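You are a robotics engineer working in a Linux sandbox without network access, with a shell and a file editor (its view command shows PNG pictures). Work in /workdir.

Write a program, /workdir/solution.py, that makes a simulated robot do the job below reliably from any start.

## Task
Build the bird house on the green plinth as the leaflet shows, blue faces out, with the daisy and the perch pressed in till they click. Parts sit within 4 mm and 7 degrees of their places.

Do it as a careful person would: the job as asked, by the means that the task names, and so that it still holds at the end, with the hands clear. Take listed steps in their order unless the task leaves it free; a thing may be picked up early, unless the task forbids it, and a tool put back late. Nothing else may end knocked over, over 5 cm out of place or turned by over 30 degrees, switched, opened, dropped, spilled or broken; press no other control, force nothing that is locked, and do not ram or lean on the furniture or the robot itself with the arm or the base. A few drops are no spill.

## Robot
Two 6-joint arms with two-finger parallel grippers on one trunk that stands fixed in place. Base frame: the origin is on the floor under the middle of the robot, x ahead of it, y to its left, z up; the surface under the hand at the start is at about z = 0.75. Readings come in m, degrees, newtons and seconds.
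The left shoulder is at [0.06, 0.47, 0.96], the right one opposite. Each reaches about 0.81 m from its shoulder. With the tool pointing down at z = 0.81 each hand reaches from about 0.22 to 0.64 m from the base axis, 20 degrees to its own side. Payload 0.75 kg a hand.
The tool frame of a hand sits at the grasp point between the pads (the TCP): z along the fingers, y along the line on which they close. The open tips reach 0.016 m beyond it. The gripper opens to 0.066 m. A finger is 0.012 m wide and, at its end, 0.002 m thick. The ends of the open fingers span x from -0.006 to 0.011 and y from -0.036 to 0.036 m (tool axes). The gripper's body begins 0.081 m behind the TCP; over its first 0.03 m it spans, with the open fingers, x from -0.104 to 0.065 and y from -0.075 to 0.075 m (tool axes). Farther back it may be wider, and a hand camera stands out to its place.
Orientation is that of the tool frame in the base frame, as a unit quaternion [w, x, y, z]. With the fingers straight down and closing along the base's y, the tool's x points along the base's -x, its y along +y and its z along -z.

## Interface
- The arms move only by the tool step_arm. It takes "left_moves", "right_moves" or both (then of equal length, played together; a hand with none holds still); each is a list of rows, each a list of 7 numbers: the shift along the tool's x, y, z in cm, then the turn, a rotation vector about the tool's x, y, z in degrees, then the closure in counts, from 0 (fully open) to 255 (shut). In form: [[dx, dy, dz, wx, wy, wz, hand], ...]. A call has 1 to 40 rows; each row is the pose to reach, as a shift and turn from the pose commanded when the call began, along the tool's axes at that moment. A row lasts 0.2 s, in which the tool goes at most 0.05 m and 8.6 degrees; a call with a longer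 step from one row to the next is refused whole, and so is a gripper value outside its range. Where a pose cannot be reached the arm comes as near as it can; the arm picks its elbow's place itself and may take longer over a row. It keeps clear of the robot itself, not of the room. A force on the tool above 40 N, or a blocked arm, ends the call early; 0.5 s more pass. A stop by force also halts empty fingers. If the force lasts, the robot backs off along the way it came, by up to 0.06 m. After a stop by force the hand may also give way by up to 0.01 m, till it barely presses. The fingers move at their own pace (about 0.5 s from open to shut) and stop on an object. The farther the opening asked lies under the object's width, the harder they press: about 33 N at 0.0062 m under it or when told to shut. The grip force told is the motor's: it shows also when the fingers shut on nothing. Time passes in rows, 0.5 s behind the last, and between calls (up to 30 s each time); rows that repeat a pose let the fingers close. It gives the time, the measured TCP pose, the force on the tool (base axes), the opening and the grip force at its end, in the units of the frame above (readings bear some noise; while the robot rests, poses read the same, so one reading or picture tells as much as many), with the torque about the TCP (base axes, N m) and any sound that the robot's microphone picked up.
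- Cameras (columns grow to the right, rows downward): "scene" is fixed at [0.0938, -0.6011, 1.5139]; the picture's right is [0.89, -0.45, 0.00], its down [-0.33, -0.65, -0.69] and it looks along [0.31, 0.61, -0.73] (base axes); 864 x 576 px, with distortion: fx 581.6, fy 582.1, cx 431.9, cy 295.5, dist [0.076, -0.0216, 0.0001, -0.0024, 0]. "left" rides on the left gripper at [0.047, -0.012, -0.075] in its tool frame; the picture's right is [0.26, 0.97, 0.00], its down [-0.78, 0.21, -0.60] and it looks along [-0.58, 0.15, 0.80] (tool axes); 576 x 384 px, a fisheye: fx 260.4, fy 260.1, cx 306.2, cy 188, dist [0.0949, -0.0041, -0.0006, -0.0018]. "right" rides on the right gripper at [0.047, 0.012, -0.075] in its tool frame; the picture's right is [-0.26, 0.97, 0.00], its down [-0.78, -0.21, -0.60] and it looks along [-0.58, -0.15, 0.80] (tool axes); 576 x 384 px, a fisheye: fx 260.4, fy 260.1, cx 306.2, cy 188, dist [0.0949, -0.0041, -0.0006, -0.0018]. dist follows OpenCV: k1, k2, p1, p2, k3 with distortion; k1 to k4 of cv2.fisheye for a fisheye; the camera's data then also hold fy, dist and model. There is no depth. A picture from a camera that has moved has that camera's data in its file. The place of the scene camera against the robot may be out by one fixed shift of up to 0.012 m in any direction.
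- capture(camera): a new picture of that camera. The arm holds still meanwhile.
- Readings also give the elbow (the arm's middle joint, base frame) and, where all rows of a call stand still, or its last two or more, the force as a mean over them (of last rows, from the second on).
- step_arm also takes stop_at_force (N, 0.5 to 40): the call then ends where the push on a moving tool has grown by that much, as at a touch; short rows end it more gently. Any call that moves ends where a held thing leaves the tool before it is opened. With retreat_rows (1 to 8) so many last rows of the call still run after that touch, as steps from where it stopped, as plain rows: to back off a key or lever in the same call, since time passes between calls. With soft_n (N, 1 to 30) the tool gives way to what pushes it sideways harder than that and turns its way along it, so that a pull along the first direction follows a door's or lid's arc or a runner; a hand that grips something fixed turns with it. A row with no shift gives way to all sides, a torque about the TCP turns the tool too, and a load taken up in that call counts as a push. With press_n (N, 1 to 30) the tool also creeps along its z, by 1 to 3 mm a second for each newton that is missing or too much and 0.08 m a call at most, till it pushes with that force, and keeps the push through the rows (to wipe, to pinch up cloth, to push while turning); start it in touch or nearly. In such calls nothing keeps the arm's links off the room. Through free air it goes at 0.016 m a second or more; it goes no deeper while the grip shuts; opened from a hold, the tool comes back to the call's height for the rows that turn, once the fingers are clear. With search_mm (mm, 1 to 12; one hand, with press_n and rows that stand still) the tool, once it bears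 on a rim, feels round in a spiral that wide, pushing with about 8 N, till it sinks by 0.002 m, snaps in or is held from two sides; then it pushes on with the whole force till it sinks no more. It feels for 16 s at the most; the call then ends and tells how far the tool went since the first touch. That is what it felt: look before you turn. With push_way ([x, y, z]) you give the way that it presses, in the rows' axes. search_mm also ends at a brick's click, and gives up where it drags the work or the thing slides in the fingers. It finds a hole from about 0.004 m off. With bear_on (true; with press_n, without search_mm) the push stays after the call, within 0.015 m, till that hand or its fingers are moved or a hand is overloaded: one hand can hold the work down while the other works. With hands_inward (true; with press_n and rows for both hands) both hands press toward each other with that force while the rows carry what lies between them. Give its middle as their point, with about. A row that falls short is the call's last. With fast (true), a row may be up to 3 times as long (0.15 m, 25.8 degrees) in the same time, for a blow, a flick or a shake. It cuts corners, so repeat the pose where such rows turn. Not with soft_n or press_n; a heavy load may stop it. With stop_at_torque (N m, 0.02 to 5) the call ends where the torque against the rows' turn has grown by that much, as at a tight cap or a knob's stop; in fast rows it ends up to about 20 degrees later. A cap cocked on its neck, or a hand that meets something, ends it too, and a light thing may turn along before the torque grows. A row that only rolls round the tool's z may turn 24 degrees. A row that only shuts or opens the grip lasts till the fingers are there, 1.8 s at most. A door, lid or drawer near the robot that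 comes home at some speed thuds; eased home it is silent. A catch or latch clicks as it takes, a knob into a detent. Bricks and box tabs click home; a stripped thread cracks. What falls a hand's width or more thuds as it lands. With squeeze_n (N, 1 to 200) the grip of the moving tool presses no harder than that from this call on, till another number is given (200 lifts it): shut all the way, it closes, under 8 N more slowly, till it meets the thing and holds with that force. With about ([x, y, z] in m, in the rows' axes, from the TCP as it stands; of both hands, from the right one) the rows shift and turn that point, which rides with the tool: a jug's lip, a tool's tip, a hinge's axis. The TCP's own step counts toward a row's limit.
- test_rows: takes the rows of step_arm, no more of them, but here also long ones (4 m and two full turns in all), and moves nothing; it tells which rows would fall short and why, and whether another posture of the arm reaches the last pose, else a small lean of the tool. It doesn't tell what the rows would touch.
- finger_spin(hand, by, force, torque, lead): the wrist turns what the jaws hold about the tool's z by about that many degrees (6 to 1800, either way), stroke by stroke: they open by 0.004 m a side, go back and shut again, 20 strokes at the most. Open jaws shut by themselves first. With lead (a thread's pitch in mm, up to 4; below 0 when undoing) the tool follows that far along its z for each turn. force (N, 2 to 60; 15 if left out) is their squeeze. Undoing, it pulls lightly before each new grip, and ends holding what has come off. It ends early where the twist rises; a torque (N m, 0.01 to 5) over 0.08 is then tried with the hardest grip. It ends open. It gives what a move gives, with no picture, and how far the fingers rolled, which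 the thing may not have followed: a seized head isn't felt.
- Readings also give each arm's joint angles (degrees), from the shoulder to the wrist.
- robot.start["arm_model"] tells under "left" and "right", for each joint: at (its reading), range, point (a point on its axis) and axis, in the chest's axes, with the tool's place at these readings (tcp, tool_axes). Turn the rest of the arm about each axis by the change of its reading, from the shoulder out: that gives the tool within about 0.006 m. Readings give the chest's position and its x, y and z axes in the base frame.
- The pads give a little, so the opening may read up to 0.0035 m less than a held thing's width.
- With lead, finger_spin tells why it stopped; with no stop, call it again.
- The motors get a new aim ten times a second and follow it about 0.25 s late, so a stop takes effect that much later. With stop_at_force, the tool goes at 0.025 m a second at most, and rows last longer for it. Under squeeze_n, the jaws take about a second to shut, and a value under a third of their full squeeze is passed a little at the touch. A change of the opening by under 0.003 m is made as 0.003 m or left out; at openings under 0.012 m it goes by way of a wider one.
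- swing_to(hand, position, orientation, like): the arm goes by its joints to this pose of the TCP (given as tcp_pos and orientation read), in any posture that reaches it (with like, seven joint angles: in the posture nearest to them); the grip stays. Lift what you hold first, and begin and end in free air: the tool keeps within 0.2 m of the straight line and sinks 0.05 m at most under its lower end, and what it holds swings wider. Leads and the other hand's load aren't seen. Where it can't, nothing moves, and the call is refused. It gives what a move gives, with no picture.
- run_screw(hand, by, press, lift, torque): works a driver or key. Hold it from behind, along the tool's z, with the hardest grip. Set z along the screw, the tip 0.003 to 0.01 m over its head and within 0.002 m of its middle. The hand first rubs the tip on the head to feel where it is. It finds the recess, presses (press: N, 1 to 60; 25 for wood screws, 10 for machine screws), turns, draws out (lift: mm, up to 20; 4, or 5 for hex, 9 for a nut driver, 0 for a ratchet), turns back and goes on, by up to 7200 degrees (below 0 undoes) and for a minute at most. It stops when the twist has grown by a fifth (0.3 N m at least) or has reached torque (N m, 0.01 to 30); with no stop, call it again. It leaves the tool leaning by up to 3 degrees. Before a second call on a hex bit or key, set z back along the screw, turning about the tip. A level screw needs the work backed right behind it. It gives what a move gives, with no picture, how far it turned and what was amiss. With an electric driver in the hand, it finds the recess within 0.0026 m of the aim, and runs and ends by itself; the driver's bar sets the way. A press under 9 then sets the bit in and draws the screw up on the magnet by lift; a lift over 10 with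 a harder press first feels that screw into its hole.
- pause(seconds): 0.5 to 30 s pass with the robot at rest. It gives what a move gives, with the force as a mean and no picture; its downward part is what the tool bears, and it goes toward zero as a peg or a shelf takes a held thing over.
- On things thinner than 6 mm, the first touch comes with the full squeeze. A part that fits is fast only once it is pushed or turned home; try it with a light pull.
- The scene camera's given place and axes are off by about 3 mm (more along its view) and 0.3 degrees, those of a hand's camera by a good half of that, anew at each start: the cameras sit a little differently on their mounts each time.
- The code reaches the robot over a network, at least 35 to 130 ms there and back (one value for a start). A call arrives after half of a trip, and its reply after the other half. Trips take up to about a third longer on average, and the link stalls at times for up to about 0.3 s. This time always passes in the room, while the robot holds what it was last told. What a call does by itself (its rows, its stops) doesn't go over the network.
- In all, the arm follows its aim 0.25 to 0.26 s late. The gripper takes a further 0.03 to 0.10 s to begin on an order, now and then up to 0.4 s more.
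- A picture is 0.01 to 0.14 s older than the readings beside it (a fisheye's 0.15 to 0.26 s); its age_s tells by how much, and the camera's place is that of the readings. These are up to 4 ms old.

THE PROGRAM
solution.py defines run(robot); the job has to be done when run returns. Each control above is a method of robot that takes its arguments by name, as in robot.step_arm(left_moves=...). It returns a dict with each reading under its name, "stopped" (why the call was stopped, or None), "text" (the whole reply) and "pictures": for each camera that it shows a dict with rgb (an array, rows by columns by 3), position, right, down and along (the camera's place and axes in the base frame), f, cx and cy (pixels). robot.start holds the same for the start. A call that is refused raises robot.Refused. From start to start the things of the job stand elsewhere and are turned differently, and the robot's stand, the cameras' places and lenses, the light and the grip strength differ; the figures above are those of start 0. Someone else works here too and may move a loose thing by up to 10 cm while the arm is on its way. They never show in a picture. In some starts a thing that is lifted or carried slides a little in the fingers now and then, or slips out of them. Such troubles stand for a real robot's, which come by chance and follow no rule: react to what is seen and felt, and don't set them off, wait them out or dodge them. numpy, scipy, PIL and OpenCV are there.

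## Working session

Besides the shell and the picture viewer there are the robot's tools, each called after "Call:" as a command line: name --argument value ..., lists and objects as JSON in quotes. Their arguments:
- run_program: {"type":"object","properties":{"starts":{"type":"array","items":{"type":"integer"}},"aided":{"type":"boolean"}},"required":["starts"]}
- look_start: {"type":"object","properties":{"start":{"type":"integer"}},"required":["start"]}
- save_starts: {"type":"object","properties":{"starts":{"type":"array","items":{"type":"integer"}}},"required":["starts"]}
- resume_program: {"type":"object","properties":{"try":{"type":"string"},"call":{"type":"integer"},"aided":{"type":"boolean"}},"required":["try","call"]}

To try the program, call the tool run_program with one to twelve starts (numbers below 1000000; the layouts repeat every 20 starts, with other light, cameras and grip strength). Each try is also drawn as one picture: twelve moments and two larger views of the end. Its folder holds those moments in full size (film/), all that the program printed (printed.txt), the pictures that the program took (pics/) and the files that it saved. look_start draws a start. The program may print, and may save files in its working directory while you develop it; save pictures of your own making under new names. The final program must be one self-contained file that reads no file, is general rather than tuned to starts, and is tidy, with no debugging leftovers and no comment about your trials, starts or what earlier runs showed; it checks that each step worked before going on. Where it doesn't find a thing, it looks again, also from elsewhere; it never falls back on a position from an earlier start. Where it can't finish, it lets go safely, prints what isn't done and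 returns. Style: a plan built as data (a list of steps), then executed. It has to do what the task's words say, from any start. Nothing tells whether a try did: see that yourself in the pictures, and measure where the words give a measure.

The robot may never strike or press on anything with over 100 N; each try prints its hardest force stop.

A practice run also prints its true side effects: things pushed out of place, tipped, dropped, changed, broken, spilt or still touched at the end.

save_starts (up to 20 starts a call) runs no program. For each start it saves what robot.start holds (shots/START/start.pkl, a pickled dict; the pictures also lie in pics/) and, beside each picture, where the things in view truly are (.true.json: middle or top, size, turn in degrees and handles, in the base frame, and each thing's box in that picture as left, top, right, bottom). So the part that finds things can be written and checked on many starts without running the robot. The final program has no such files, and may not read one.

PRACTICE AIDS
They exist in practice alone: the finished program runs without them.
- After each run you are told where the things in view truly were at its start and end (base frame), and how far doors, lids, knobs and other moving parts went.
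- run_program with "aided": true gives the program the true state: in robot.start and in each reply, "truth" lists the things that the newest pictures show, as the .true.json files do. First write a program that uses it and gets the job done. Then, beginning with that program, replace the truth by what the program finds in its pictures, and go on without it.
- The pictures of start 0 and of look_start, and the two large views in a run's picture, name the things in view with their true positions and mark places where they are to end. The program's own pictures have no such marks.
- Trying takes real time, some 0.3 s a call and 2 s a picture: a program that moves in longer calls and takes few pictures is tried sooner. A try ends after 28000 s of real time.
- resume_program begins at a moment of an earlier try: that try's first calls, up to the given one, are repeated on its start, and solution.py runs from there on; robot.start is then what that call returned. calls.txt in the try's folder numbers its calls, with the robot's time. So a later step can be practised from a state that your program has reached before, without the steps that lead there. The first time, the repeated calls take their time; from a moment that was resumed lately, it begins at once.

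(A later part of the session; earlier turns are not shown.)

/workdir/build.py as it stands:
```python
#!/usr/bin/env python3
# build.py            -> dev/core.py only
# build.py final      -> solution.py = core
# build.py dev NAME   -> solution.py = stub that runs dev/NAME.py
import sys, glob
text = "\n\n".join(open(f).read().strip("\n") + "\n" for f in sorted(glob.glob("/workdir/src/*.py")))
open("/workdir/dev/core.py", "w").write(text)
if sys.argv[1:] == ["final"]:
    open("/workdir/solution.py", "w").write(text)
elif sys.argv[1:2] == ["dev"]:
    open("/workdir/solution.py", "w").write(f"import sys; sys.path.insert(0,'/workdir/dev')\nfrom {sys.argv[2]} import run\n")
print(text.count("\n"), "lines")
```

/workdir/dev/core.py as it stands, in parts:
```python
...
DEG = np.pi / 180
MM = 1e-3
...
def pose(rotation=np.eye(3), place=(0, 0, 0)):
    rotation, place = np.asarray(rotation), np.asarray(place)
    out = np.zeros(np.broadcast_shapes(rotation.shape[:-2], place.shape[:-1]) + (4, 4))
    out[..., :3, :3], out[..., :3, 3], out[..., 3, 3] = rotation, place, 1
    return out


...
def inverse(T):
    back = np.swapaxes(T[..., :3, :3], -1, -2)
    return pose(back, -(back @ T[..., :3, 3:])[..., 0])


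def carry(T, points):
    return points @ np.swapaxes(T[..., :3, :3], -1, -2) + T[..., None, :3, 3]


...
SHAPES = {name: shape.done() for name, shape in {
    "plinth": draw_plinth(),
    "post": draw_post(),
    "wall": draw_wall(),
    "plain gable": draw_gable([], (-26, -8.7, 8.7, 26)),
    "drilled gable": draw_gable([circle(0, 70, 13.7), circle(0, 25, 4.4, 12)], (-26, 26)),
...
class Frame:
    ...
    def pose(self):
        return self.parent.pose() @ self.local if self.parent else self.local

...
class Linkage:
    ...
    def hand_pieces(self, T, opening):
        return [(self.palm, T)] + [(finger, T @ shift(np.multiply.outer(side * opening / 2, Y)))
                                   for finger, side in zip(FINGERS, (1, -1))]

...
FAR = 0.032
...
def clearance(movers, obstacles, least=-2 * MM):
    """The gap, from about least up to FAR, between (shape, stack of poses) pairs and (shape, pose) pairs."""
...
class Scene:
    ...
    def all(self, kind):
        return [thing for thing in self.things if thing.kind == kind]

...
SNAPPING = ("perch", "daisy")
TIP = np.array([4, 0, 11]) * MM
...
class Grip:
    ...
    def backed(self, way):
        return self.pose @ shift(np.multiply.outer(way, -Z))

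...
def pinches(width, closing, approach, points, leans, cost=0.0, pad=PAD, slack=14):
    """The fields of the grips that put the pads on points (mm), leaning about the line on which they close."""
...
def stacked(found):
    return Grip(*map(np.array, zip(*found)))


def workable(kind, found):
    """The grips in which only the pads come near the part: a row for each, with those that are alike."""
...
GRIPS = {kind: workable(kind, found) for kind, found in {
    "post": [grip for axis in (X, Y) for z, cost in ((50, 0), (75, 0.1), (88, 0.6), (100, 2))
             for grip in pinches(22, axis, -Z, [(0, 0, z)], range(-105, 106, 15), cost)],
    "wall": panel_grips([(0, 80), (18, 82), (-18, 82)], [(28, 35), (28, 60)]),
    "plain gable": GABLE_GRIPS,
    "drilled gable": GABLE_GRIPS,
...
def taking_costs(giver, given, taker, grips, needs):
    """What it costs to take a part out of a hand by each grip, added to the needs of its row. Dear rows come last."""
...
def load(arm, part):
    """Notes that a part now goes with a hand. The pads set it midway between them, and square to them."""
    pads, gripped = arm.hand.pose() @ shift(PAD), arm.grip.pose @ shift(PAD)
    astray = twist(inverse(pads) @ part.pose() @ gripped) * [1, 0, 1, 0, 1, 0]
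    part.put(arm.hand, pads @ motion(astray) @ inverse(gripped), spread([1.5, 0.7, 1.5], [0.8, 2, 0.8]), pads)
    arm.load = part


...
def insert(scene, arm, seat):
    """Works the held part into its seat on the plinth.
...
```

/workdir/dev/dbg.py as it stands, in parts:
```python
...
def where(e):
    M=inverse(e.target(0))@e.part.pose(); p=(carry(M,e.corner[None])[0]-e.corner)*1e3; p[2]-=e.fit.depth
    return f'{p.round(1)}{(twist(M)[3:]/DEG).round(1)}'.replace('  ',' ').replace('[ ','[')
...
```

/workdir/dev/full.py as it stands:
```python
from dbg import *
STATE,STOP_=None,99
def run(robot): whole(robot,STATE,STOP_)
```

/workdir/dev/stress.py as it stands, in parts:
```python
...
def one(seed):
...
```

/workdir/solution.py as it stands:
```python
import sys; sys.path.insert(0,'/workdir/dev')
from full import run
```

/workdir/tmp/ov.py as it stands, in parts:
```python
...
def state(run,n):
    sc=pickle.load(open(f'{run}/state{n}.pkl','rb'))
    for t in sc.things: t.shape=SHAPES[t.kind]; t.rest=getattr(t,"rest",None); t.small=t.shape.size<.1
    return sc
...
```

```bash
cd /workdir; cat > tmp/st2.py <<'E'
import sys,os; sys.path[:0]=['/workdir/dev','/workdir/tmp']
import stress as S, core, numpy as np
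from core import *
def gs(g):
    if g is None: return None
    p=carry(g.pose,TIP[None])[0]*1e3; return f'{np.arccos(-g.pose[2,2])/DEG:.0f}deg@{p.round()}w{g.width*1e3:.0f}c{float(g.cost):.1f}'
for name in ('way_from_hand','way_from_table'):
    def f(*a,o=getattr(core,name),name=name):
        w=o(*a)
        if w.part is None or w.part.kind in SNAPPING: print(name,f'{w.cost:.1f}',w.arm and w.arm.name,gs(w.grip),'>',gs(w.next_grip),flush=True)
        return w
    setattr(core,name,f)
for s in sys.argv[1].split(','): S.one(int(s))
E
export OMP_NUM_THREADS=1; (UPTO=11 python3 tmp/st2.py 6039,6000 > tmp/s_c.txt 2>&1 &);  UPTO=11 python3 tmp/st2.py 6019; sleep 45; cat tmp/s_c.txt; cat tmp/ov.py | head -30
```

```text
Traceback (most recent call last):
  File "/workdir/tmp/st2.py", line 13, in <module>
    for s in sys.argv[1].split(','): S.one(int(s))
                                     ~~~~~^^^^^^^^
  File "/workdir/dev/stress.py", line 114, in one
    try: execute(sc,done); G.step='end'; stand_back(sc)
         ~~~~~~~^^^^^^^^^
  File "/workdir/dev/core.py", line 2595, in execute
    step.do(scene)
    ~~~~~~~^^^^^^^
  File "/workdir/dev/stress.py", line 86, in do
    try: o(s,sc)
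         ~^^^^^^
  File "/workdir/dev/core.py", line 2565, in do
    way = self.fetch(scene, seat)
  File "/workdir/dev/core.py", line 2547, in fetch
    way = way_from_table(scene, loose, track)
  File "/workdir/tmp/st2.py", line 10, in f
    if w.part is None or w.part.kind in SNAPPING: print(name,f'{w.cost:.1f}',w.arm and w.arm.name,gs(w.grip),'>',gs(w.next_grip),flush=True)
                                                  ~~~~~^^^^^^^^^^^^^^^^^^^^^^^^^^^^^^^^^^^^^^^^^^^^^^^^^^^^^^^^^^^^^^^^^^^^^^^^^^^^^^^^^^^^^
TypeError: <lambda>() got an unexpected keyword argument 'flush'
import sys,glob,json; sys.path.insert(0,'dev')
from dbg import *
from PIL import Image
def pics(run):
    calls=[int(l.split()[0]) for l in open(run+'/calls.txt') if l.split()[-1]=='capture']
    fs=sorted((f for f in glob.glob(run+'/pics/*.png') if '/000_' not in f),key=lambda f:int(f.split('/')[-1].split('_')[0]))
    assert len(fs)<=len(calls),(len(fs),len(calls)); calls=calls[-len(fs):] if glob.glob(run+'/state0.pkl')==[] else calls
    return dict(zip(calls,fs))
def pic(f):
    j=json.load(open(f[:-4]+'.json')); j['rgb']=np.array(Image.open(f).convert('RGB')); return j
def state(run,n):
    sc=pickle.load(open(f'{run}/state{n}.pkl','rb'))
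    for t in sc.things: t.shape=SHAPES[t.kind]; t.rest=getattr(t,"rest",None); t.small=t.shape.size<.1
    return sc
if __name__=='__main__':
    # ov.py RUN STATE [crop x0 y0 x1 y1]: overlays on the last picture of each camera before that state
    run=glob.glob('runs/'+sys.argv[1]+'*')[0]; n=int(sys.argv[2]); Pm=pics(run); sc=state(run,n); out=[]
    for arm in sc.arms:
        k=max(k for k in Pm if k<=n and arm.name in Pm[k].split('/')[-1]); print(k,Pm[k])
        out.append(overlay(sc,View(pic(Pm[k]),arm.cast),arm,sc=1.5))
    cv2.imwrite('tmp/a.jpg',np.hstack(out))Traceback (most recent call last):
  File "/workdir/tmp/st2.py", line 13, in <module>
    for s in sys.argv[1].split(','): S.one(int(s))
                                     ~~~~~^^^^^^^^
  File "/workdir/dev/stress.py", line 114, in one
    try: execute(sc,done); G.step='end'; stand_back(sc)
         ~~~~~~~^^^^^^^^^
  File "/workdir/dev/core.py", line 2595, in execute
    step.do(scene)
    ~~~~~~~^^^^^^^
  File "/workdir/dev/stress.py", line 86, in do
    try: o(s,sc)
         ~^^^^^^
  File "/workdir/dev/core.py", line 2565, in do
    way = self.fetch(scene, seat)
  File "/workdir/dev/core.py", line 2547, in fetch
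    way = way_from_table(scene, loose, track)
  File "/workdir/tmp/st2.py", line 10, in f
    if w.part is None or w.part.kind in SNAPPING: print(name,f'{w.cost:.1f}',w.arm and w.arm.name,gs(w.grip),'>',gs(w.next_grip),flush=True)
                                                  ~~~~~^^^^^^^^^^^^^^^^^^^^^^^^^^^^^^^^^^^^^^^^^^^^^^^^^^^^^^^^^^^^^^^^^^^^^^^^^^^^^^^^^^^^^
TypeError: <lambda>() got an unexpected keyword argument 'flush'
```

```bash
cd /workdir; sed -i 's/^def gs(g):/from builtins import print\ndef gs(g):/' tmp/st2.py; export OMP_NUM_THREADS=1; (UPTO=11 python3 tmp/st2.py 6013 > tmp/s_e.txt 2>&1 &);  UPTO=11 python3 tmp/st2.py 6019;  cat tmp/s_e.txt
```

```text
way_from_table 19.8 right 90deg@[ 0.  0. 24.]w49c1.5 > 120deg@[ 0.  0. 18.]w11c0.0
way_from_hand 17.0 right 91deg@[-0. -0. 25.]w49c1.5 > 120deg@[ 0.  0. 18.]w11c0.0
way_from_hand 24.8 left 117deg@[ 0.  2. 19.]w11c0.0 > 60deg@[ 0.  0. 42.]w16c9.0
way_from_hand 14.9 right 59deg@[-1. -0. 42.]w16c9.0 > 120deg@[-0.  0. 18.]w11c0.0
way_from_hand 24.5 left 119deg@[-0.  1. 18.]w11c0.0 > 60deg@[ 0.  0. 42.]w16c9.0
way_from_hand 15.0 right 61deg@[-0. -0. 42.]w16c9.0 > 120deg@[-0.  0. 18.]w11c0.0
way_from_hand 24.5 left 118deg@[ 2. -3. 18.]w11c0.0 > 60deg@[ 0.  0. 42.]w16c9.0
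way_from_hand 14.8 right 60deg@[ 1.  0. 44.]w16c9.0 > 120deg@[ 0. -0. 18.]w11c0.0
way_from_hand 9.6 left 120deg@[ 1. -0. 18.]w11c0.0 > 50deg@[ 0.  0. 27.]w11c0.0
way_from_hand 2.5 right 49deg@[-1. -1. 25.]w11c0.0 > None
6019 L19 daisy moved 24,-11 (0.371 +0.115 -14) pe> pe> pe> pe> pe> pe> pe> pe> ok 100s 
      10:!!! the hands find no grip that suits the perch
way_from_table inf None None > None
way_from_table inf None None > None
way_from_table inf None None > None
way_from_table inf None None > None
6013 L13 perch moved -27,92 (0.399 +0.127 -16) perch=inf perch=inf perch=inf perch=inf FAILED [10] 64s 
      10:!!! no hand can take the perch
```

```bash
cd /workdir; grep -n -A6 "def draw_perch" src/20*; grep -n "^PAD\b\|^PAD,\|PAD =" src/*; cat > tmp/t1.py <<'E'
import sys; sys.path[:0]=['/workdir/dev','/workdir/tmp']
from ov import *
from core import *
sc=state('runs/064_start239',500); L,R=sc.arms
G=GRIPS['perch']
def gs(g):
    p=carry(g.pose,TIP[None])[0]*1e3; return f'{np.arccos(-g.pose[2,2])/DEG:.0f}@{p[2]:.0f}w{g.width*1e3:.0f}'
import builtins
T=stacked(pinches(11.2,X,-Z,[(0,0,27),(0,0,29),(0,0,31)],(-60,-50),0,TIP,8)[::2])
T=workable('perch',pinches(11.2,X,-Z,[(0,0,27),(0,0,29),(0,0,31)],(-60,-50),0,TIP,8))
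H=workable('perch',pinches(11.2,X,-Z,[(0,0,14),(0,0,16),(0,0,18)],(-130,-120,-110,-100),0,TIP,8))
builtins.print([gs(T[r,0]) for r in range(len(T.width))])
for h in range(len(H.width)):
    given=H[h,0]; held=[L.linkage.hand_pieces(given.backed(w),given.opening) for w in (0,.02)]
    gaps=np.full(T.width.shape,FAR)
    for share,pieces in ((0,held[0]),(.4,held[0]),(1,held[0]),(0,held[1])):
        f=T[T.width>0]; gaps=np.minimum(gaps,clearance(R.linkage.hand_pieces(f.backed(share*f.standoff),f.opening),pieces,-FAR).reshape(gaps.shape))
    builtins.print(gs(given),(gaps.max(1)*1e3).round(1))
E
python3 tmp/t1.py
```

```text
196:def draw_perch():
197-    profile = [(0, 0), (4, 0), (4, 5), (7.5, 5), (7.5, 8), (5.6, 9.5), (5.6, 36), (8, 40), (8, 45), (5, 49), (0, 49)]
198-    shape = Shape(5).lathe(profile, WHITE)
199-    for radius, z0, z1 in ((4, 0, 5), (7.5, 5, 8.5), (5.6, 8.5, 36)):
200-        shape.block(circle(0, 0, radius, 8), z0, z1)
201-    return shape.solid(np.concatenate([level(circle(0, 0, r, 8), z) for r, z in profile[6:]]))
202-
src/60_arm.py:10:PAD = np.array([3, 0, 6]) * MM
['60@27w11', '60@27w11', '50@27w11', '50@27w11', '60@29w11', '60@29w11', '50@29w11', '50@29w11', '60@31w11', '60@31w11', '50@31w11', '50@31w11']
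130@14w11 [5.8 4.7 7.1 6.1 7.7 6.  8.  6.4 8.2 7.6 8.7 8.4]
130@14w11 [6.9 5.9 7.8 6.2 7.8 7.4 8.  8.  8.7 8.7 8.7 8.7]
120@14w11 [5.2 4.7 6.  4.6 6.3 4.9 7.3 6.2 7.9 6.2 8.7 7. ]
120@14w11 [6.4 5.2 7.7 6.2 7.8 6.3 7.7 7.  8.  7.9 8.7 8.7]
110@14w11 [4.4 2.4 5.3 4.2 5.3 4.  6.1 4.5 6.2 4.9 7.2 6.3]
110@14w11 [5.4 4.9 6.1 5.2 6.9 5.3 7.8 6.  7.8 6.9 7.7 7.6]
100@14w11 [2.3 0.3 3.5 2.2 2.9 2.2 5.5 3.4 4.8 4.1 5.7 4.3]
100@14w11 [4.9 2.3 5.6 4.4 5.6 4.3 6.6 5.1 6.7 5.5 7.8 6.6]
130@16w11 [5.1 4.6 5.7 4.4 5.8 4.7 7.1 6.1 7.7 6.  8.  6.4]
130@16w11 [5.7 4.6 7.  5.4 6.9 5.9 7.8 6.2 7.8 7.4 8.  8. ]
120@16w11 [4.7 2.8 5.2 4.  5.2 4.7 6.  4.6 6.3 4.9 7.3 6.2]
120@16w11 [5.3 4.6 6.3 5.  6.4 5.2 7.7 6.2 7.8 6.3 7.7 7. ]
110@16w11 [2.4 1.1 4.1 2.8 4.4 2.4 5.3 4.2 5.3 4.  6.1 4.5]
110@16w11 [5.1 3.3 5.4 4.3 5.4 4.9 6.1 5.2 6.9 5.3 7.8 6. ]
100@16w11 [ 0.3 -1.4  2.7  0.7  2.3  0.3  3.5  2.2  2.9  2.2  5.5  3.4]
100@16w11 [3.  0.6 4.4 3.1 4.9 2.3 5.6 4.4 5.6 4.3 6.6 5.1]
130@18w11 [4.6 3.3 4.6 3.9 5.1 4.6 5.7 4.4 5.8 4.7 7.1 6.1]
130@18w11 [4.6 3.3 5.4 4.2 5.7 4.6 7.  5.4 6.9 5.9 7.8 6.2]
120@18w11 [2.7 1.5 3.5 3.5 4.7 2.8 5.2 4.  5.2 4.7 6.  4.6]
120@18w11 [4.7 3.6 5.1 4.1 5.3 4.6 6.3 5.  6.4 5.2 7.7 6.2]
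110@18w11 [ 1.6 -0.3  2.3  1.8  2.4  1.1  4.1  2.8  4.4  2.4  5.3  4.2]
110@18w11 [3.3 1.4 4.  3.9 5.1 3.3 5.4 4.3 5.4 4.9 6.1 5.2]
100@18w11 [-0.7 -1.4  0.9 -0.7  0.3 -1.4  2.7  0.7  2.3  0.3  3.5  2.2]
100@18w11 [ 1.3 -1.   2.7  1.8  3.   0.6  4.4  3.1  4.9  2.3  5.6  4.4]
```

```bash
cd /workdir; python3 - <<'E'
import sys; sys.path.insert(0,'tmp'); from ed import sub
sub('76','''BRUSH = -2 * MM
''','''# The least gaps: between a hand and a thing, and between the two hands at a part.
BRUSH, NEAR = -2 * MM, 3 * MM
''')
sub('76','able = gaps > 4 * MM','able = gaps > NEAR')
sub('76','clearance(hands, pieces, 4 * MM))','clearance(hands, pieces, NEAR))')
sub('76','if (gaps > 4 * MM).any():','if (gaps > NEAR).any():')
sub('76','np.where(gaps > 4 * MM, 6 *','np.where(gaps > NEAR, 6 *')
E
grep -n "NEAR" src/* | cut -c1-100; ./build.py; export OMP_NUM_THREADS=1; (UPTO=11 python3 tmp/st2.py 6019,6039 > tmp/s_e.txt 2>&1 &); cat > tmp/t1.py <<'E'
import sys; sys.path[:0]=['/workdir/dev','/workdir/tmp']
from ov import *
from core import *
from builtins import print
sc=pickle.load(open('tmp/stress/6013_1.pkl','rb'))
for t in sc.things: t.shape=SHAPES[t.kind]
pe,=sc.all('perch'); print(pe.pose().round(3))
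for t in sc.things:
    if t is not pe and t.known:
        g=clearance([(pe.shape,pe.pose()[None])],[(t.shape,t.pose())],-FAR)[0]
        if g<.04: print(t.kind,round(g*1e3,1),(inverse(t.pose())@pe.pose())[:3,3].round(3))
E
python3 tmp/t1.py; grep -h "not where it was" runs/0[56]*/out.txt | sed 's/.*s the //' | sort | uniq -c
```

```text
src/30_vision.py:116:            profile = profile + cv2.remap(self.tones, np.float32(grid), None, c
src/76_grips.py:5:BRUSH, NEAR = -2 * MM, 3 * MM
src/76_grips.py:132:            able = gaps > NEAR
src/76_grips.py:134:            gaps[able] = np.minimum(gaps[able], clearance(hands, pieces, NEAR))
src/76_grips.py:135:        if (gaps > NEAR).any():
src/76_grips.py:137:    return HAND_OVER + needs[:, None] + np.where(gaps > NEAR, 6 * np.exp(-gaps.c
2615 lines
[[ 0.05  0.01 -1.    0.37]
 [-1.    0.   -0.05 -0.13]
 [-0.    1.    0.01  0.77]
 [ 0.    0.    0.    1.  ]]
plinth 32.0 [ 0.04 -0.25  0.02]
roof 32.0 [-0.01 -0.    0.01]
left board 32.0 [ 0.54 -0.05  0.02]
post 32.0 [0.32 0.09 0.01]
post 32.0 [0.01 0.32 0.01]
post 32.0 [ 0.09 -0.22  0.01]
post 32.0 [-0.22  0.01  0.01]
wall 32.0 [ 0.27  0.09 -0.01]
wall 32.0 [-0.27  0.01 -0.01]
drilled gable 32.0 [ 0.04 -0.22 -0.01]
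plain gable 32.0 [-0.04  0.32 -0.01]
right board -1.1 [-0.05  0.02  0.02]
fence 32.0 [-0.15  0.02  0.  ]
fence 32.0 [-0.15 -0.03  0.  ]
leaflet 32.0 [-0.01 -0.24  0.02]
lamp 32.0 [-0.35 -0.17  0.02]
daisy 32.0 [0.09 0.1  0.01]
      1   [1093] 1688s pick_up failed: the fence is not where it was
      1   [1270] 2064s pick_up failed: the perch is not where it was
      1   [143] 382s pick_up failed: the post is not where it was
      1   [150] 416s pick_up failed: the post is not where it was
      1   [161] 442s pick_up failed: the post is not where it was
      1   [175] 467s pick_up failed: the post is not where it was
      1   [191] 493s pick_up failed: the post is not where it was
      1   [206] 529s pick_up failed: the post is not where it was
      1   [222] 574s pick_up failed: the post is not where it was
      1   [241] 570s pick_up failed: the post is not where it was
      1   [386] 849s pick_up failed: the wall is not where it was
      1   [531] 917s pick_up failed: the perch is not where it was
      1   [541] 997s pick_up failed: the perch is not where it was
      1   [546] 1042s pick_up failed: the perch is not where it was
      1   [583] 1173s pick_up failed: the perch is not where it was
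      1   [593] 1140s pick_up failed: the perch is not where it was
      1   [613] 1130s pick_up failed: the daisy is not where it was
      1   [749] 1193s pick_up failed: the perch is not where it was
      1   [778] 1230s pick_up failed: the perch is not where it was
      1   [999] 1633s pick_up failed: the perch is not where it was
      1 daisy is not where it was
      1 drilled gable is not where it was
      1 fence is not where it was
      9 perch is not where it was
      4 plinth is not where it was
      9 post is not where it was
      1 wall is not where it was
```

```bash
cd /workdir; sleep 100; cat tmp/s_e.txt
```

```text
way_from_table 19.5 right 90deg@[ 0.  0. 24.]w49c1.5 > 110deg@[ 0.  0. 18.]w11c0.0
way_from_hand 16.5 right 91deg@[-0. -0. 25.]w49c1.5 > 110deg@[ 0.  0. 18.]w11c0.0
way_from_hand 24.8 left 107deg@[-2.  2. 19.]w11c0.0 > 60deg@[ 0.  0. 42.]w16c9.0
way_from_hand 15.0 right 59deg@[-0. -1. 42.]w16c9.0 > 120deg@[ 0.  0. 18.]w11c0.0
way_from_hand 10.1 left 119deg@[-1. -0. 18.]w11c0.0 > 50deg@[ 0.  0. 27.]w11c0.0
way_from_hand 2.2 right 51deg@[-0.  0. 27.]w11c0.0 > None
6019 L19 daisy moved 24,-11 (0.371 +0.115 -14) pe> pe> pe> pe> ok 89s
```

```bash
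cd /workdir; python3 - <<'E'
import sys; sys.path.insert(0,'tmp'); from ed import sub
sub('76','''# The least gaps: between a hand and a thing, and between the two hands at a part.
BRUSH, NEAR = -2 * MM, 3 * MM
''','''BRUSH = -2 * MM
''')
sub('76','able = gaps > NEAR','able = gaps > least')
sub('76','clearance(hands, pieces, NEAR))','clearance(hands, pieces, least))')
sub('76','if (gaps > NEAR).any():','if (gaps > least).any():')
sub('76','np.where(gaps > NEAR, 6 *','np.where(gaps > least, 6 *')
sub('76','def taking_costs(giver, given, taker, grips, needs):','def taking_costs(giver, given, taker, grips, needs, least=3 * MM):')
sub('76','''        back = [taking_costs(helper, grips[row, 0], arm, grips, needs[arm]).min() for row in range(len(grips.width))]
''','''        back = [taking_costs(helper, grips[row, 0], arm, grips, needs[arm], 4.2 * MM).min()
                for row in range(len(grips.width))]
''')
E
./build.py; export OMP_NUM_THREADS=1; cat tmp/s_e.txt | tail -8; (UPTO=11 python3 tmp/st2.py 6019 > tmp/s_f.txt 2>&1 &);  UPTO=11 python3 tmp/st2.py 6014; sleep 15; cat tmp/s_f.txt
```

```text
2615 lines
way_from_table 19.5 right 90deg@[ 0.  0. 24.]w49c1.5 > 110deg@[ 0.  0. 18.]w11c0.0
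way_from_hand 16.5 right 91deg@[-0. -0. 25.]w49c1.5 > 110deg@[ 0.  0. 18.]w11c0.0
way_from_hand 24.8 left 107deg@[-2.  2. 19.]w11c0.0 > 60deg@[ 0.  0. 42.]w16c9.0
way_from_hand 15.0 right 59deg@[-0. -1. 42.]w16c9.0 > 120deg@[ 0.  0. 18.]w11c0.0
way_from_hand 10.1 left 119deg@[-1. -0. 18.]w11c0.0 > 50deg@[ 0.  0. 27.]w11c0.0
way_from_hand 2.2 right 51deg@[-0.  0. 27.]w11c0.0 > None
6019 L19 daisy moved 24,-11 (0.371 +0.115 -14) pe> pe> pe> pe> ok 89s
way_from_table 15.7 right 90deg@[ 0.  0. 27.]w11c0.0 > 90deg@[ 0.  0. 24.]w49c1.5
way_from_hand 12.4 right 91deg@[ 0.  0. 28.]w11c0.0 > 90deg@[ 0.  0. 24.]w49c1.5
way_from_hand 7.2 left 90deg@[ 1. -0. 25.]w49c1.5 > 60deg@[-0. -0. 27.]w11c0.0
way_from_hand 1.7 right 62deg@[ 1. -0. 27.]w11c0.0 > None
6014 L14 plinth moved -44,-15 (0.409 -0.034 -23) wa> pe> pe> ok 95s
way_from_table 22.5 right 60deg@[ 0.  0. 42.]w16c9.0 > None
way_from_hand 15.6 right 61deg@[-0. -0. 42.]w16c9.0 > 90deg@[ 0.  0. 24.]w49c1.5
way_from_hand 8.0 left 90deg@[-0.  2. 24.]w49c1.5 > 60deg@[ 0.  0. 27.]w11c0.0
way_from_hand 2.0 right 59deg@[-1. -1. 27.]w11c0.0 > None
6019 L19 daisy moved 24,-11 (0.371 +0.115 -14) perch=23 pe> pe> ok 87s
```

```bash
cd /workdir; awk 'length>120' src/*; ./build.py final; wc -l solution.py; python3 -m pyflakes solution.py 2>&1 | head; python3 -c "import ast;ast.parse(open('solution.py').read())"; cp solution.py tmp/final_065.py; rm -rf tmp/src_2150; cp -r src tmp/src_2150; head -30 solution.py
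```

```text
2615 lines
2615 solution.py
python3.13: No module named pyflakes
"""Builds the bird house on the green plinth.

Edge models of the parts are fitted to the hand cameras' pictures. One Kalman filter holds where
everything is, along with the arms' errors. Grasps, hand-overs and paths are planned against the
same models. The job itself is the list PLAN at the end of the file. Lengths are in metres, except
in the drawings of the parts, which are in millimetres.
"""
import re
from contextlib import suppress
from copy import copy
from dataclasses import dataclass, replace
from itertools import permutations, product

import cv2
import numpy as np
from scipy.sparse import diags
from scipy.sparse.csgraph import dijkstra
from scipy.spatial import ConvexHull
from scipy.spatial.transform import Rotation

DEG = np.pi / 180
MM = 1e-3
X, Y, Z = np.eye(3)
SAME = np.eye(4)
TABLE_HEIGHT = 0.75


class Trouble(Exception):
    """A step did not work out."""
```

Call:
run_program --starts '[1019,1018,1004,1000,1015,1009]'

```text
start 1019: the program ran to its end; ended at 1508 s after 798 calls; force stops 0; side effects: none; picture: runs/065_start1019/film.png
truly, at the start (base frame, m): bird house plinth middle [0.367, 0.108, 0.763], turned -94.0 degrees; grooved post middle [0.325, 0.364, 0.82], turned -77.0 degrees; grooved post middle [0.403, 0.382, 0.82], turned 13.0 degrees; grooved post middle [0.34, 0.301, 0.82], turned -77.0 degrees; grooved post middle [0.418, 0.319, 0.82], turned -167.0 degrees; side wall middle [0.266, 0.474, 0.81], turned -77.0 degrees; side wall middle [0.313, 0.484, 0.81], turned -77.0 degrees; drilled gable middle [0.364, 0.496, 0.841], turned -77.0 degrees; plain gable middle [0.408, 0.506, 0.841], turned -77.0 degrees; picket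 fence middle [0.359, -0.261, 0.792], turned -90.0 degrees; picket fence middle [0.412, -0.261, 0.792], turned -90.0 degrees; pitched roof middle [0.374, -0.101, 0.809], turned -90.0 degrees; daisy ring middle [0.286, -0.213, 0.767], turned -90.0 degrees; perch peg middle [0.268, -0.293, 0.767], turned 24.0 degrees; parts board middle [0.354, -0.161, 0.761], turned -90.0 degrees; leaflet middle [0.607, -0.136, 0.883], turned -89.0 degrees
truly, at the end (base frame, m): bird house plinth middle [0.411, 0.131, 0.763], turned -47.0 degrees; grooved post middle [0.425, 0.212, 0.813], turned -138.0 degrees; grooved post middle [0.351, 0.145, 0.813], turned -47.0 degrees; grooved post middle [0.492, 0.138, 0.813], turned 133.0 degrees; grooved post middle [0.419, 0.071, 0.813], turned 43.0 degrees; side wall middle [0.388, 0.179, 0.823], turned -138.0 degrees; side wall middle [0.456, 0.105, 0.823], turned 42.0 degrees; drilled gable middle [0.385, 0.107, 0.854], turned -48.0 degrees; picket fence middle [0.321, 0.124, 0.785], turned 132.0 degrees; picket fence middle [0.397, 0.042, 0.785], turned -47.0 degrees; pitched roof middle [0.422, 0.142, 0.908], turned -47.0 degrees; daisy ring middle [0.38, 0.103, 0.847], turned -48.0 degrees; perch peg middle [0.368, 0.092, 0.802], turned -48.0 degrees; parts board middle [0.355, 0.412, 0.765], turned -77.0 degrees; thirty second key middle [0.507, -0.459, 0.849], slid to -0.0 (shut 0.0, open 0.002); sixty second key middle [0.507, -0.489, 0.849], slid to -0.0 (shut 0.0, open 0.002)
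truly, parts that move: thirty second key slides from 0 (shut) to 2 (open) mm: -0 at the start, -0 to -0 on the way, -0 at the end; sixty second key slides from 0 (shut) to 2 (open) mm: -0 at the start, -0 to -0 on the way, -0 at the end
The bird house is built.

start 1018: the program ran to its end; ended at 1561 s after 829 calls; force stops 0; side effects: none; picture: runs/065_start1018/film.png
truly, at the start (base frame, m): bird house plinth middle [0.348, -0.109, 0.763], turned 88.0 degrees; grooved post middle [0.395, 0.134, 0.82], turned -76.0 degrees; grooved post middle [0.473, 0.153, 0.82], turned 14.0 degrees; grooved post middle [0.411, 0.071, 0.82], turned -76.0 degrees; grooved post middle [0.488, 0.09, 0.82], turned -166.0 degrees; side wall middle [0.335, 0.243, 0.81], turned -76.0 degrees; side wall middle [0.382, 0.255, 0.81], turned -76.0 degrees; drilled gable middle [0.432, 0.267, 0.841], turned -76.0 degrees; plain gable middle [0.476, 0.278, 0.841], turned -76.0 degrees; picket fence middle [0.402, -0.486, 0.792], turned -92.0 degrees; picket fence middle [0.455, -0.488, 0.792], turned -92.0 degrees; pitched roof middle [0.422, -0.327, 0.809], turned -92.0 degrees; daisy ring middle [0.331, -0.436, 0.767], turned -92.0 degrees; perch peg middle [0.331, -0.504, 0.79], turned -92.0 degrees; parts board middle [0.4, -0.386, 0.761], turned -92.0 degrees; parts board middle [0.425, 0.183, 0.765], turned -76.0 degrees
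truly, at the end (base frame, m): bird house plinth middle [0.37, -0.096, 0.763], turned -21.0 degrees; grooved post middle [0.311, -0.111, 0.813], turned -20.0 degrees; grooved post middle [0.347, -0.018, 0.813], turned -112.0 degrees; grooved post middle [0.404, -0.147, 0.813], turned 68.0 degrees; grooved post middle [0.44, -0.054, 0.813], turned 159.0 degrees; side wall middle [0.329, -0.063, 0.823], turned -111.0 degrees; drilled gable middle [0.357, -0.129, 0.854], turned -22.0 degrees; plain gable middle [0.393, -0.035, 0.854], turned 159.0 degrees; picket fence middle [0.396, -0.183, 0.785], turned 159.0 degrees; picket fence middle [0.292, -0.143, 0.785], turned -21.0 degrees; pitched roof middle [0.375, -0.083, 0.908], turned -21.0 degrees; daisy ring middle [0.355, -0.135, 0.847], turned 158.0 degrees; perch peg middle [0.349, -0.15, 0.802], turned -22.0 degrees; parts board middle [0.4, -0.386, 0.761], turned -92.0 degrees; gel swatch tile middle [0.39, -0.6, 0.751], turned -90.0 degrees; art brush middle [0.29, -0.69, 0.755], turned -90.0 degrees
truly, parts that move: thirty second key slides from 0 (shut) to 2 (open) mm: -0 at the start, -0 to -0 on the way, -0 at the end; sixty second key slides from 0 (shut) to 2 (open) mm: -0 at the start, -0 to -0 on the way, -0 at the end
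The bird house is built.

start 1004: the program ran to its end; ended at 1696 s after 879 calls; force stops 0; side effects: none; picture: runs/065_start1004/film.png
truly, at the start (base frame, m): bird house plinth middle [0.395, -0.1, 0.763], turned -90.0 degrees; grooved post middle [0.284, 0.142, 0.82], turned -92.0 degrees; grooved post middle [0.364, 0.139, 0.82], turned -2.0 degrees; grooved post middle [0.282, 0.077, 0.82], turned -92.0 degrees; grooved post middle [0.362, 0.074, 0.82], turned 178.0 degrees; side wall middle [0.255, 0.263, 0.81], turned -92.0 degrees; side wall middle [0.303, 0.261, 0.81], turned -92.0 degrees; drilled gable middle [0.355, 0.259, 0.841], turned -92.0 degrees; plain gable middle [0.401, 0.258, 0.841], turned -92.0 degrees; picket fence middle [0.373, -0.479, 0.792], turned -92.0 degrees; picket fence middle [0.426, -0.481, 0.792], turned -92.0 degrees; pitched roof middle [0.394, -0.319, 0.809], turned -92.0 degrees; daisy ring middle [0.302, -0.428, 0.767], turned -92.0 degrees; perch peg middle [0.471, -0.546, 0.758], turned -51.0 degrees; parts board middle [0.325, 0.18, 0.765], turned -92.0 degrees; parts board middle [0.372, -0.379, 0.761], turned -92.0 degrees
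truly, at the end (base frame, m): bird house plinth middle [0.374, -0.098, 0.763], turned -28.0 degrees; grooved post middle [0.313, -0.106, 0.813], turned -27.0 degrees; grooved post middle [0.36, -0.017, 0.813], turned -117.0 degrees; grooved post middle [0.448, -0.064, 0.813], turned 152.0 degrees; grooved post middle [0.402, -0.152, 0.813], turned 61.0 degrees; side wall middle [0.337, -0.06, 0.823], turned -118.0 degrees; drilled gable middle [0.357, -0.129, 0.854], turned -28.0 degrees; plain gable middle [0.404, -0.04, 0.854], turned 152.0 degrees; picket fence middle [0.39, -0.187, 0.785], turned 152.0 degrees; picket fence middle [0.291, -0.135, 0.785], turned -28.0 degrees; pitched roof middle [0.38, -0.085, 0.909], turned -27.0 degrees; daisy ring middle [0.354, -0.135, 0.847], turned 152.0 degrees; perch peg middle [0.347, -0.149, 0.802], turned 151.0 degrees; parts board middle [0.372, -0.379, 0.761], turned -92.0 degrees; gel swatch tile middle [0.34, -0.6, 0.751], turned -90.0 degrees; thirty second key middle [0.509, -0.662, 0.849], slid to -0.0 (shut 0.0, open 0.002)
truly, parts that move: thirty second key slides from 0 (shut) to 2 (open) mm: -0 at the start, -0 to -0 on the way, -0 at the end; sixty second key slides from 0 (shut) to 2 (open) mm: -0 at the start, -0 to -0 on the way, -0 at the end
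fit a perch to the drilled gable: the perch is not where it was
The bird house is built.

start 1000: the program ran to its end; ended at 1721 s after 906 calls; force stops 1, the hardest at 40 N; side effects: none; picture: runs/065_start1000/film.png
truly, at the start (base frame, m): bird house plinth middle [0.429, 0.044, 0.763], turned -77.0 degrees; grooved post middle [0.387, 0.292, 0.82], turned -84.0 degrees; grooved post middle [0.467, 0.3, 0.82], turned 6.0 degrees; grooved post middle [0.394, 0.227, 0.82], turned -84.0 degrees; grooved post middle [0.474, 0.236, 0.82], turned -174.0 degrees; side wall middle [0.343, 0.408, 0.81], turned -84.0 degrees; side wall middle [0.39, 0.413, 0.81], turned -84.0 degrees; drilled gable middle [0.442, 0.418, 0.841], turned -84.0 degrees; plain gable middle [0.487, 0.423, 0.841], turned -84.0 degrees; picket fence middle [0.438, -0.333, 0.792], turned -90.0 degrees; picket fence middle [0.491, -0.333, 0.792], turned -90.0 degrees; pitched roof middle [0.452, -0.173, 0.809], turned -90.0 degrees; daisy ring middle [0.364, -0.285, 0.767], turned -90.0 degrees; perch peg middle [0.351, -0.373, 0.767], turned 79.0 degrees; parts board middle [0.432, -0.233, 0.761], turned -90.0 degrees; parts board middle [0.423, 0.336, 0.765], turned -84.0 degrees
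truly, at the end (base frame, m): bird house plinth middle [0.371, 0.05, 0.763], turned -15.0 degrees; grooved post middle [0.436, 0.1, 0.813], turned 165.0 degrees; grooved post middle [0.313, 0.029, 0.813], turned -14.0 degrees; grooved post middle [0.41, 0.003, 0.813], turned 76.0 degrees; grooved post middle [0.339, 0.126, 0.813], turned -105.0 degrees; side wall middle [0.326, 0.078, 0.823], turned -105.0 degrees; drilled gable middle [0.361, 0.015, 0.854], turned -15.0 degrees; plain gable middle [0.387, 0.113, 0.854], turned 165.0 degrees; picket fence middle [0.406, -0.033, 0.785], turned 165.0 degrees; picket fence middle [0.298, -0.004, 0.785], turned -15.0 degrees; pitched roof middle [0.374, 0.063, 0.908], turned -15.0 degrees; perch peg middle [0.355, -0.006, 0.803], turned 160.0 degrees; art brush middle [0.29, -0.54, 0.755], turned -90.0 degrees; gel swatch tile middle [0.39, -0.45, 0.751], turned -90.0 degrees; gel swatch tile middle [0.39, -0.54, 0.751], turned -90.0 degrees; thirty second key middle [0.557, -0.509, 0.849], slid to -0.0 (shut 0.0, open 0.002)
truly, parts that move: thirty second key slides from 0 (shut) to 2 (open) mm: -0 at the start, -0 to -0 on the way, -0 at the end; sixty second key slides from 0 (shut) to 2 (open) mm: -0 at the start, -0 to -0 on the way, -0 at the end
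fit a wall to the plinth: the wall cannot be tilted over its place
fit a perch to the drilled gable: the right arm was held up: stopped in row 6 (right hand): the force on the tool passed its limit at 40 N (the readings are from after the stop); the commanded pose is now the measured one
The bird house is built.

start 1015: the program ran to its end; ended at 1584 s after 829 calls; force stops 0; side effects: none; picture: runs/065_start1015/film.png
truly, at the start (base frame, m): bird house plinth middle [0.395, 0.05, 0.763], turned -90.0 degrees; grooved post middle [0.328, 0.289, 0.82], turned -76.0 degrees; grooved post middle [0.405, 0.308, 0.82], turned 14.0 degrees; grooved post middle [0.343, 0.226, 0.82], turned -76.0 degrees; grooved post middle [0.421, 0.245, 0.82], turned -166.0 degrees; side wall middle [0.268, 0.398, 0.81], turned -76.0 degrees; side wall middle [0.314, 0.409, 0.81], turned -76.0 degrees; drilled gable middle [0.365, 0.422, 0.841], turned -76.0 degrees; plain gable middle [0.409, 0.433, 0.841], turned -76.0 degrees; picket fence middle [0.363, -0.321, 0.792], turned -85.0 degrees; picket fence middle [0.416, -0.316, 0.792], turned -85.0 degrees; pitched roof middle [0.364, -0.16, 0.809], turned -85.0 degrees; daisy ring middle [0.286, -0.28, 0.767], turned -85.0 degrees; perch peg middle [0.294, -0.347, 0.79], turned -85.0 degrees; parts board middle [0.349, -0.222, 0.761], turned -85.0 degrees; parts board middle [0.357, 0.338, 0.765], turned -76.0 degrees
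truly, at the end (base frame, m): bird house plinth middle [0.411, 0.069, 0.763], turned -48.0 degrees; grooved post middle [0.493, 0.075, 0.813], turned 132.0 degrees; grooved post middle [0.426, 0.15, 0.813], turned -138.0 degrees; grooved post middle [0.352, 0.084, 0.813], turned -48.0 degrees; grooved post middle [0.418, 0.008, 0.813], turned 42.0 degrees; side wall middle [0.389, 0.118, 0.823], turned -138.0 degrees; side wall middle [0.456, 0.043, 0.823], turned 42.0 degrees; drilled gable middle [0.385, 0.046, 0.854], turned -49.0 degrees; picket fence middle [0.396, -0.02, 0.785], turned 132.0 degrees; picket fence middle [0.321, 0.064, 0.785], turned -48.0 degrees; pitched roof middle [0.422, 0.079, 0.909], turned -49.0 degrees; daisy ring middle [0.38, 0.041, 0.847], turned -49.0 degrees; perch peg middle [0.368, 0.031, 0.802], turned -51.0 degrees; gel swatch tile middle [0.34, -0.45, 0.751], turned -90.0 degrees; thirty second key middle [0.507, -0.509, 0.849], slid to -0.0 (shut 0.0, open 0.002); sixty second key middle [0.507, -0.539, 0.849], slid to -0.0 (shut 0.0, open 0.002)
truly, parts that move: thirty second key slides from 0 (shut) to 2 (open) mm: -0 at the start, -0 to -0 on the way, -0 at the end; sixty second key slides from 0 (shut) to 2 (open) mm: -0 at the start, -0 to -0 on the way, -0 at the end
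The bird house is built.

start 1009: the program ran to its end; ended at 1502 s after 806 calls; force stops 0; side effects: none; picture: runs/065_start1009/film.png
truly, at the start (base frame, m): bird house plinth middle [0.423, 0.058, 0.763], turned -88.0 degrees; grooved post middle [0.35, 0.297, 0.82], turned -93.0 degrees; grooved post middle [0.43, 0.293, 0.82], turned -3.0 degrees; grooved post middle [0.347, 0.232, 0.82], turned -93.0 degrees; grooved post middle [0.427, 0.228, 0.82], turned 177.0 degrees; side wall middle [0.323, 0.419, 0.81], turned -93.0 degrees; side wall middle [0.371, 0.416, 0.81], turned -93.0 degrees; drilled gable middle [0.423, 0.414, 0.841], turned -93.0 degrees; plain gable middle [0.469, 0.412, 0.841], turned -93.0 degrees; picket fence middle [0.433, -0.322, 0.792], turned -91.0 degrees; picket fence middle [0.486, -0.323, 0.792], turned -91.0 degrees; pitched roof middle [0.451, -0.162, 0.809], turned -91.0 degrees; daisy ring middle [0.361, -0.273, 0.767], turned -91.0 degrees; perch peg middle [0.383, -0.318, 0.767], turned 27.0 degrees; parts board middle [0.392, 0.335, 0.765], turned -93.0 degrees; paper calyx middle [0.589, 0.551, 0.766], its own corners [[0.567, 0.572, 0.75], [0.562, 0.537, 0.75], [0.594, 0.522, 0.75], [0.602, 0.578, 0.75]], 100% lying open
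truly, at the end (base frame, m): bird house plinth middle [0.372, 0.066, 0.763], turned -16.0 degrees; grooved post middle [0.438, 0.114, 0.814], turned 163.0 degrees; grooved post middle [0.314, 0.046, 0.813], turned -16.0 degrees; grooved post middle [0.41, 0.018, 0.813], turned 73.0 degrees; grooved post middle [0.342, 0.143, 0.813], turned -107.0 degrees; side wall middle [0.328, 0.095, 0.823], turned -107.0 degrees; drilled gable middle [0.361, 0.032, 0.854], turned -17.0 degrees; plain gable middle [0.389, 0.129, 0.854], turned 164.0 degrees; picket fence middle [0.405, -0.018, 0.785], turned -16.0 degrees; picket fence middle [0.298, 0.014, 0.785], turned -17.0 degrees; pitched roof middle [0.375, 0.08, 0.909], turned -16.0 degrees; daisy ring middle [0.359, 0.026, 0.847], turned 163.0 degrees; perch peg middle [0.354, 0.011, 0.803], turned -17.0 degrees; art brush middle [0.29, -0.54, 0.755], turned -90.0 degrees; gel swatch tile middle [0.39, -0.45, 0.751], turned -90.0 degrees; gel swatch tile middle [0.39, -0.54, 0.751], turned -90.0 degrees
truly, parts that move: thirty second key slides from 0 (shut) to 2 (open) mm: -0 at the start, -0 to -0 on the way, -0 at the end; sixty second key slides from 0 (shut) to 2 (open) mm: -0 at the start, -0 to -0 on the way, -0 at the end
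The bird house is built.
```

```bash
cd /workdir; cat tmp/front.py; cat tmp/ends.py | head -40; python3 tmp/front.py 065
```

```text
import sys, glob, os, json
import numpy as np
from PIL import Image, ImageDraw
rows=[]
for r in sys.argv[1:]:
    fs = sorted(glob.glob(f'runs/{r}/pics/*.png'), key=lambda f:int(os.path.basename(f).split('_')[0]))
    fs=[f for f in fs if 'scene' not in f][-70:]
    sc=[]
    for f in fs:
        a=np.array(Image.open(f).convert('RGB')).astype(float)
        y=((a[...,0]>1.6*a[...,2]+40)&(a[...,1]>0.68*a[...,0])&(a[...,2]<0.38*a[...,1])).sum()
        sc.append(y)
    idx=[i for i in range(len(fs)) if sc[i]>150][-40:]
    pick=sorted(set([idx[-1], idx[-4], idx[-8], idx[-14]])) if len(idx)>14 else list(range(len(fs)))[-30::8]
    ims=[]
    for i in pick[:4]:
        im=Image.open(fs[i]).convert('RGB').resize((480,320))
        ImageDraw.Draw(im).text((4,4), r+' '+os.path.basename(fs[i]), fill=(255,0,0))
        ims.append(np.array(im))
    while len(ims)<4: ims.append(ims[-1]*0)
    rows.append(np.hstack(ims))
Image.fromarray(np.vstack(rows)).save('tmp/a.jpg', quality=88)
import sys, glob, os, json
import numpy as np
from PIL import Image, ImageDraw
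runs = sys.argv[1:]
rows=[]
for r in runs:
    fs = sorted(glob.glob(f'runs/{r}/pics/*.png')+glob.glob(f'runs/{r}/pics/*.jpg'), key=lambda f:int(os.path.basename(f).split('_')[0]))
    hand=[f for f in fs if 'scene' not in f][-3:]
    sc=[f for f in fs if 'scene' in f][-1:]
    ims=[]
    for f in hand+sc:
        im=Image.open(f).convert('RGB').resize((480,320))
        ImageDraw.Draw(im).text((4,4), r+' '+os.path.basename(f), fill=(255,0,0))
        ims.append(np.array(im))
    rows.append(np.hstack(ims))
Image.fromarray(np.vstack(rows)).save('tmp/a.jpg', quality=88)Traceback (most recent call last):
  File "/workdir/tmp/front.py", line 20, in <module>
    while len(ims)<4: ims.append(ims[-1]*0)
                                 ~~~^^^^
IndexError: list index out of range
```

```bash
cd /workdir; python3 tmp/front.py 065_start1000 065_start1019 065_start1015; grep -n "stop\|force" runs/065_start1000/calls.txt | grep -v press_n | head; tail -3 runs/065_start1000/calls.txt | cut -c1-200
```

```text
904 1715.0 s step_arm
905 1717.8 s step_arm
906 1720.5 s step_arm
```

View /workdir/tmp/a.jpg

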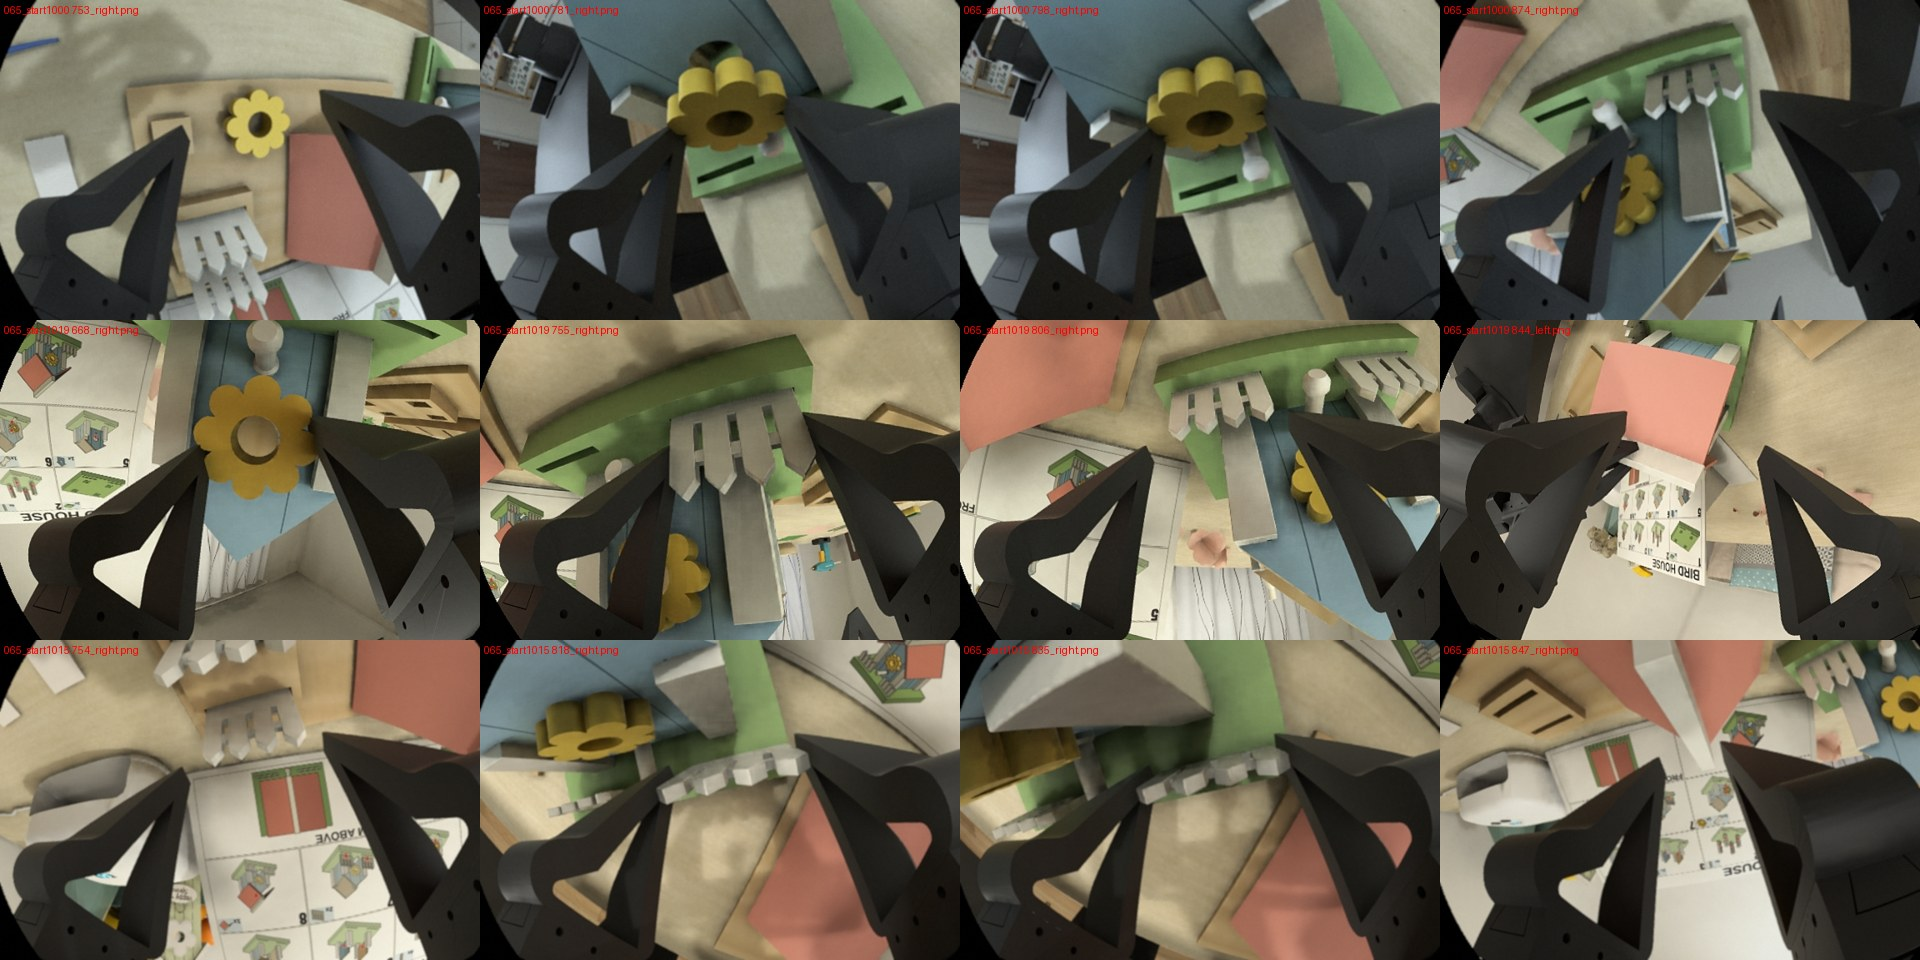

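```bash
cd /workdir; ls runs/065_start1000/ ; sed -n 1,3p runs/065_start1000/calls.txt; cat runs/065_start1000/printed.txt; cat tmp/q.py; python3 - <<'E'
import sys; sys.path.insert(0,'tmp'); sys.path.insert(0,'dev')
import glob,os
fs=sorted(glob.glob('runs/065_start1000/pics/*.png'),key=lambda f:int(os.path.basename(f).split('_')[0]))
print(len(fs),[os.path.basename(f) for f in fs[-150:-60:3]])
E
```

```text
calls.txt
film
film.png
pics
printed.txt
solution.py
1 1.0 s swing_to
2 1.8 s swing_to
3 5.5 s step_arm
fit a wall to the plinth: the wall cannot be tilted over its place
fit a perch to the drilled gable: the right arm was held up: stopped in row 6 (right hand): the force on the tool passed its limit at 40 N (the readings are from after the stop); the commanded pose is now the measured one
The bird house is built.
import sys; sys.path.insert(0,'tmp')
from ov import *
run=glob.glob('runs/'+sys.argv[1]+'*')[0]; Pm=pics(run); out=[]
for n in map(int,sys.argv[2:]):
    ks=sorted(k for k in Pm if k<=n)[-2:]
    out.append(np.hstack([cv2.imread(Pm[k]) for k in ks])); print(ks,[Pm[k].split('/')[-1] for k in ks])
cv2.imwrite('tmp/a.jpg',np.vstack(out),[1,90])
208 ['254_left.png', '275_left.png', '281_right.png', '292_right.png', '304_left.png', '317_left.png', '331_right.png', '343_left.png', '353_left.png', '365_right.png', '388_left.png', '395_right.png', '413_left.png', '427_right.png', '444_left.png', '465_left.png', '479_right.png', '495_left.png', '507_left.png', '522_right.png', '550_left.png', '560_right.png', '572_left.png', '589_left.png', '606_right.png', '625_left.png', '634_left.png', '646_right.png', '668_right.png', '676_left.png']
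```

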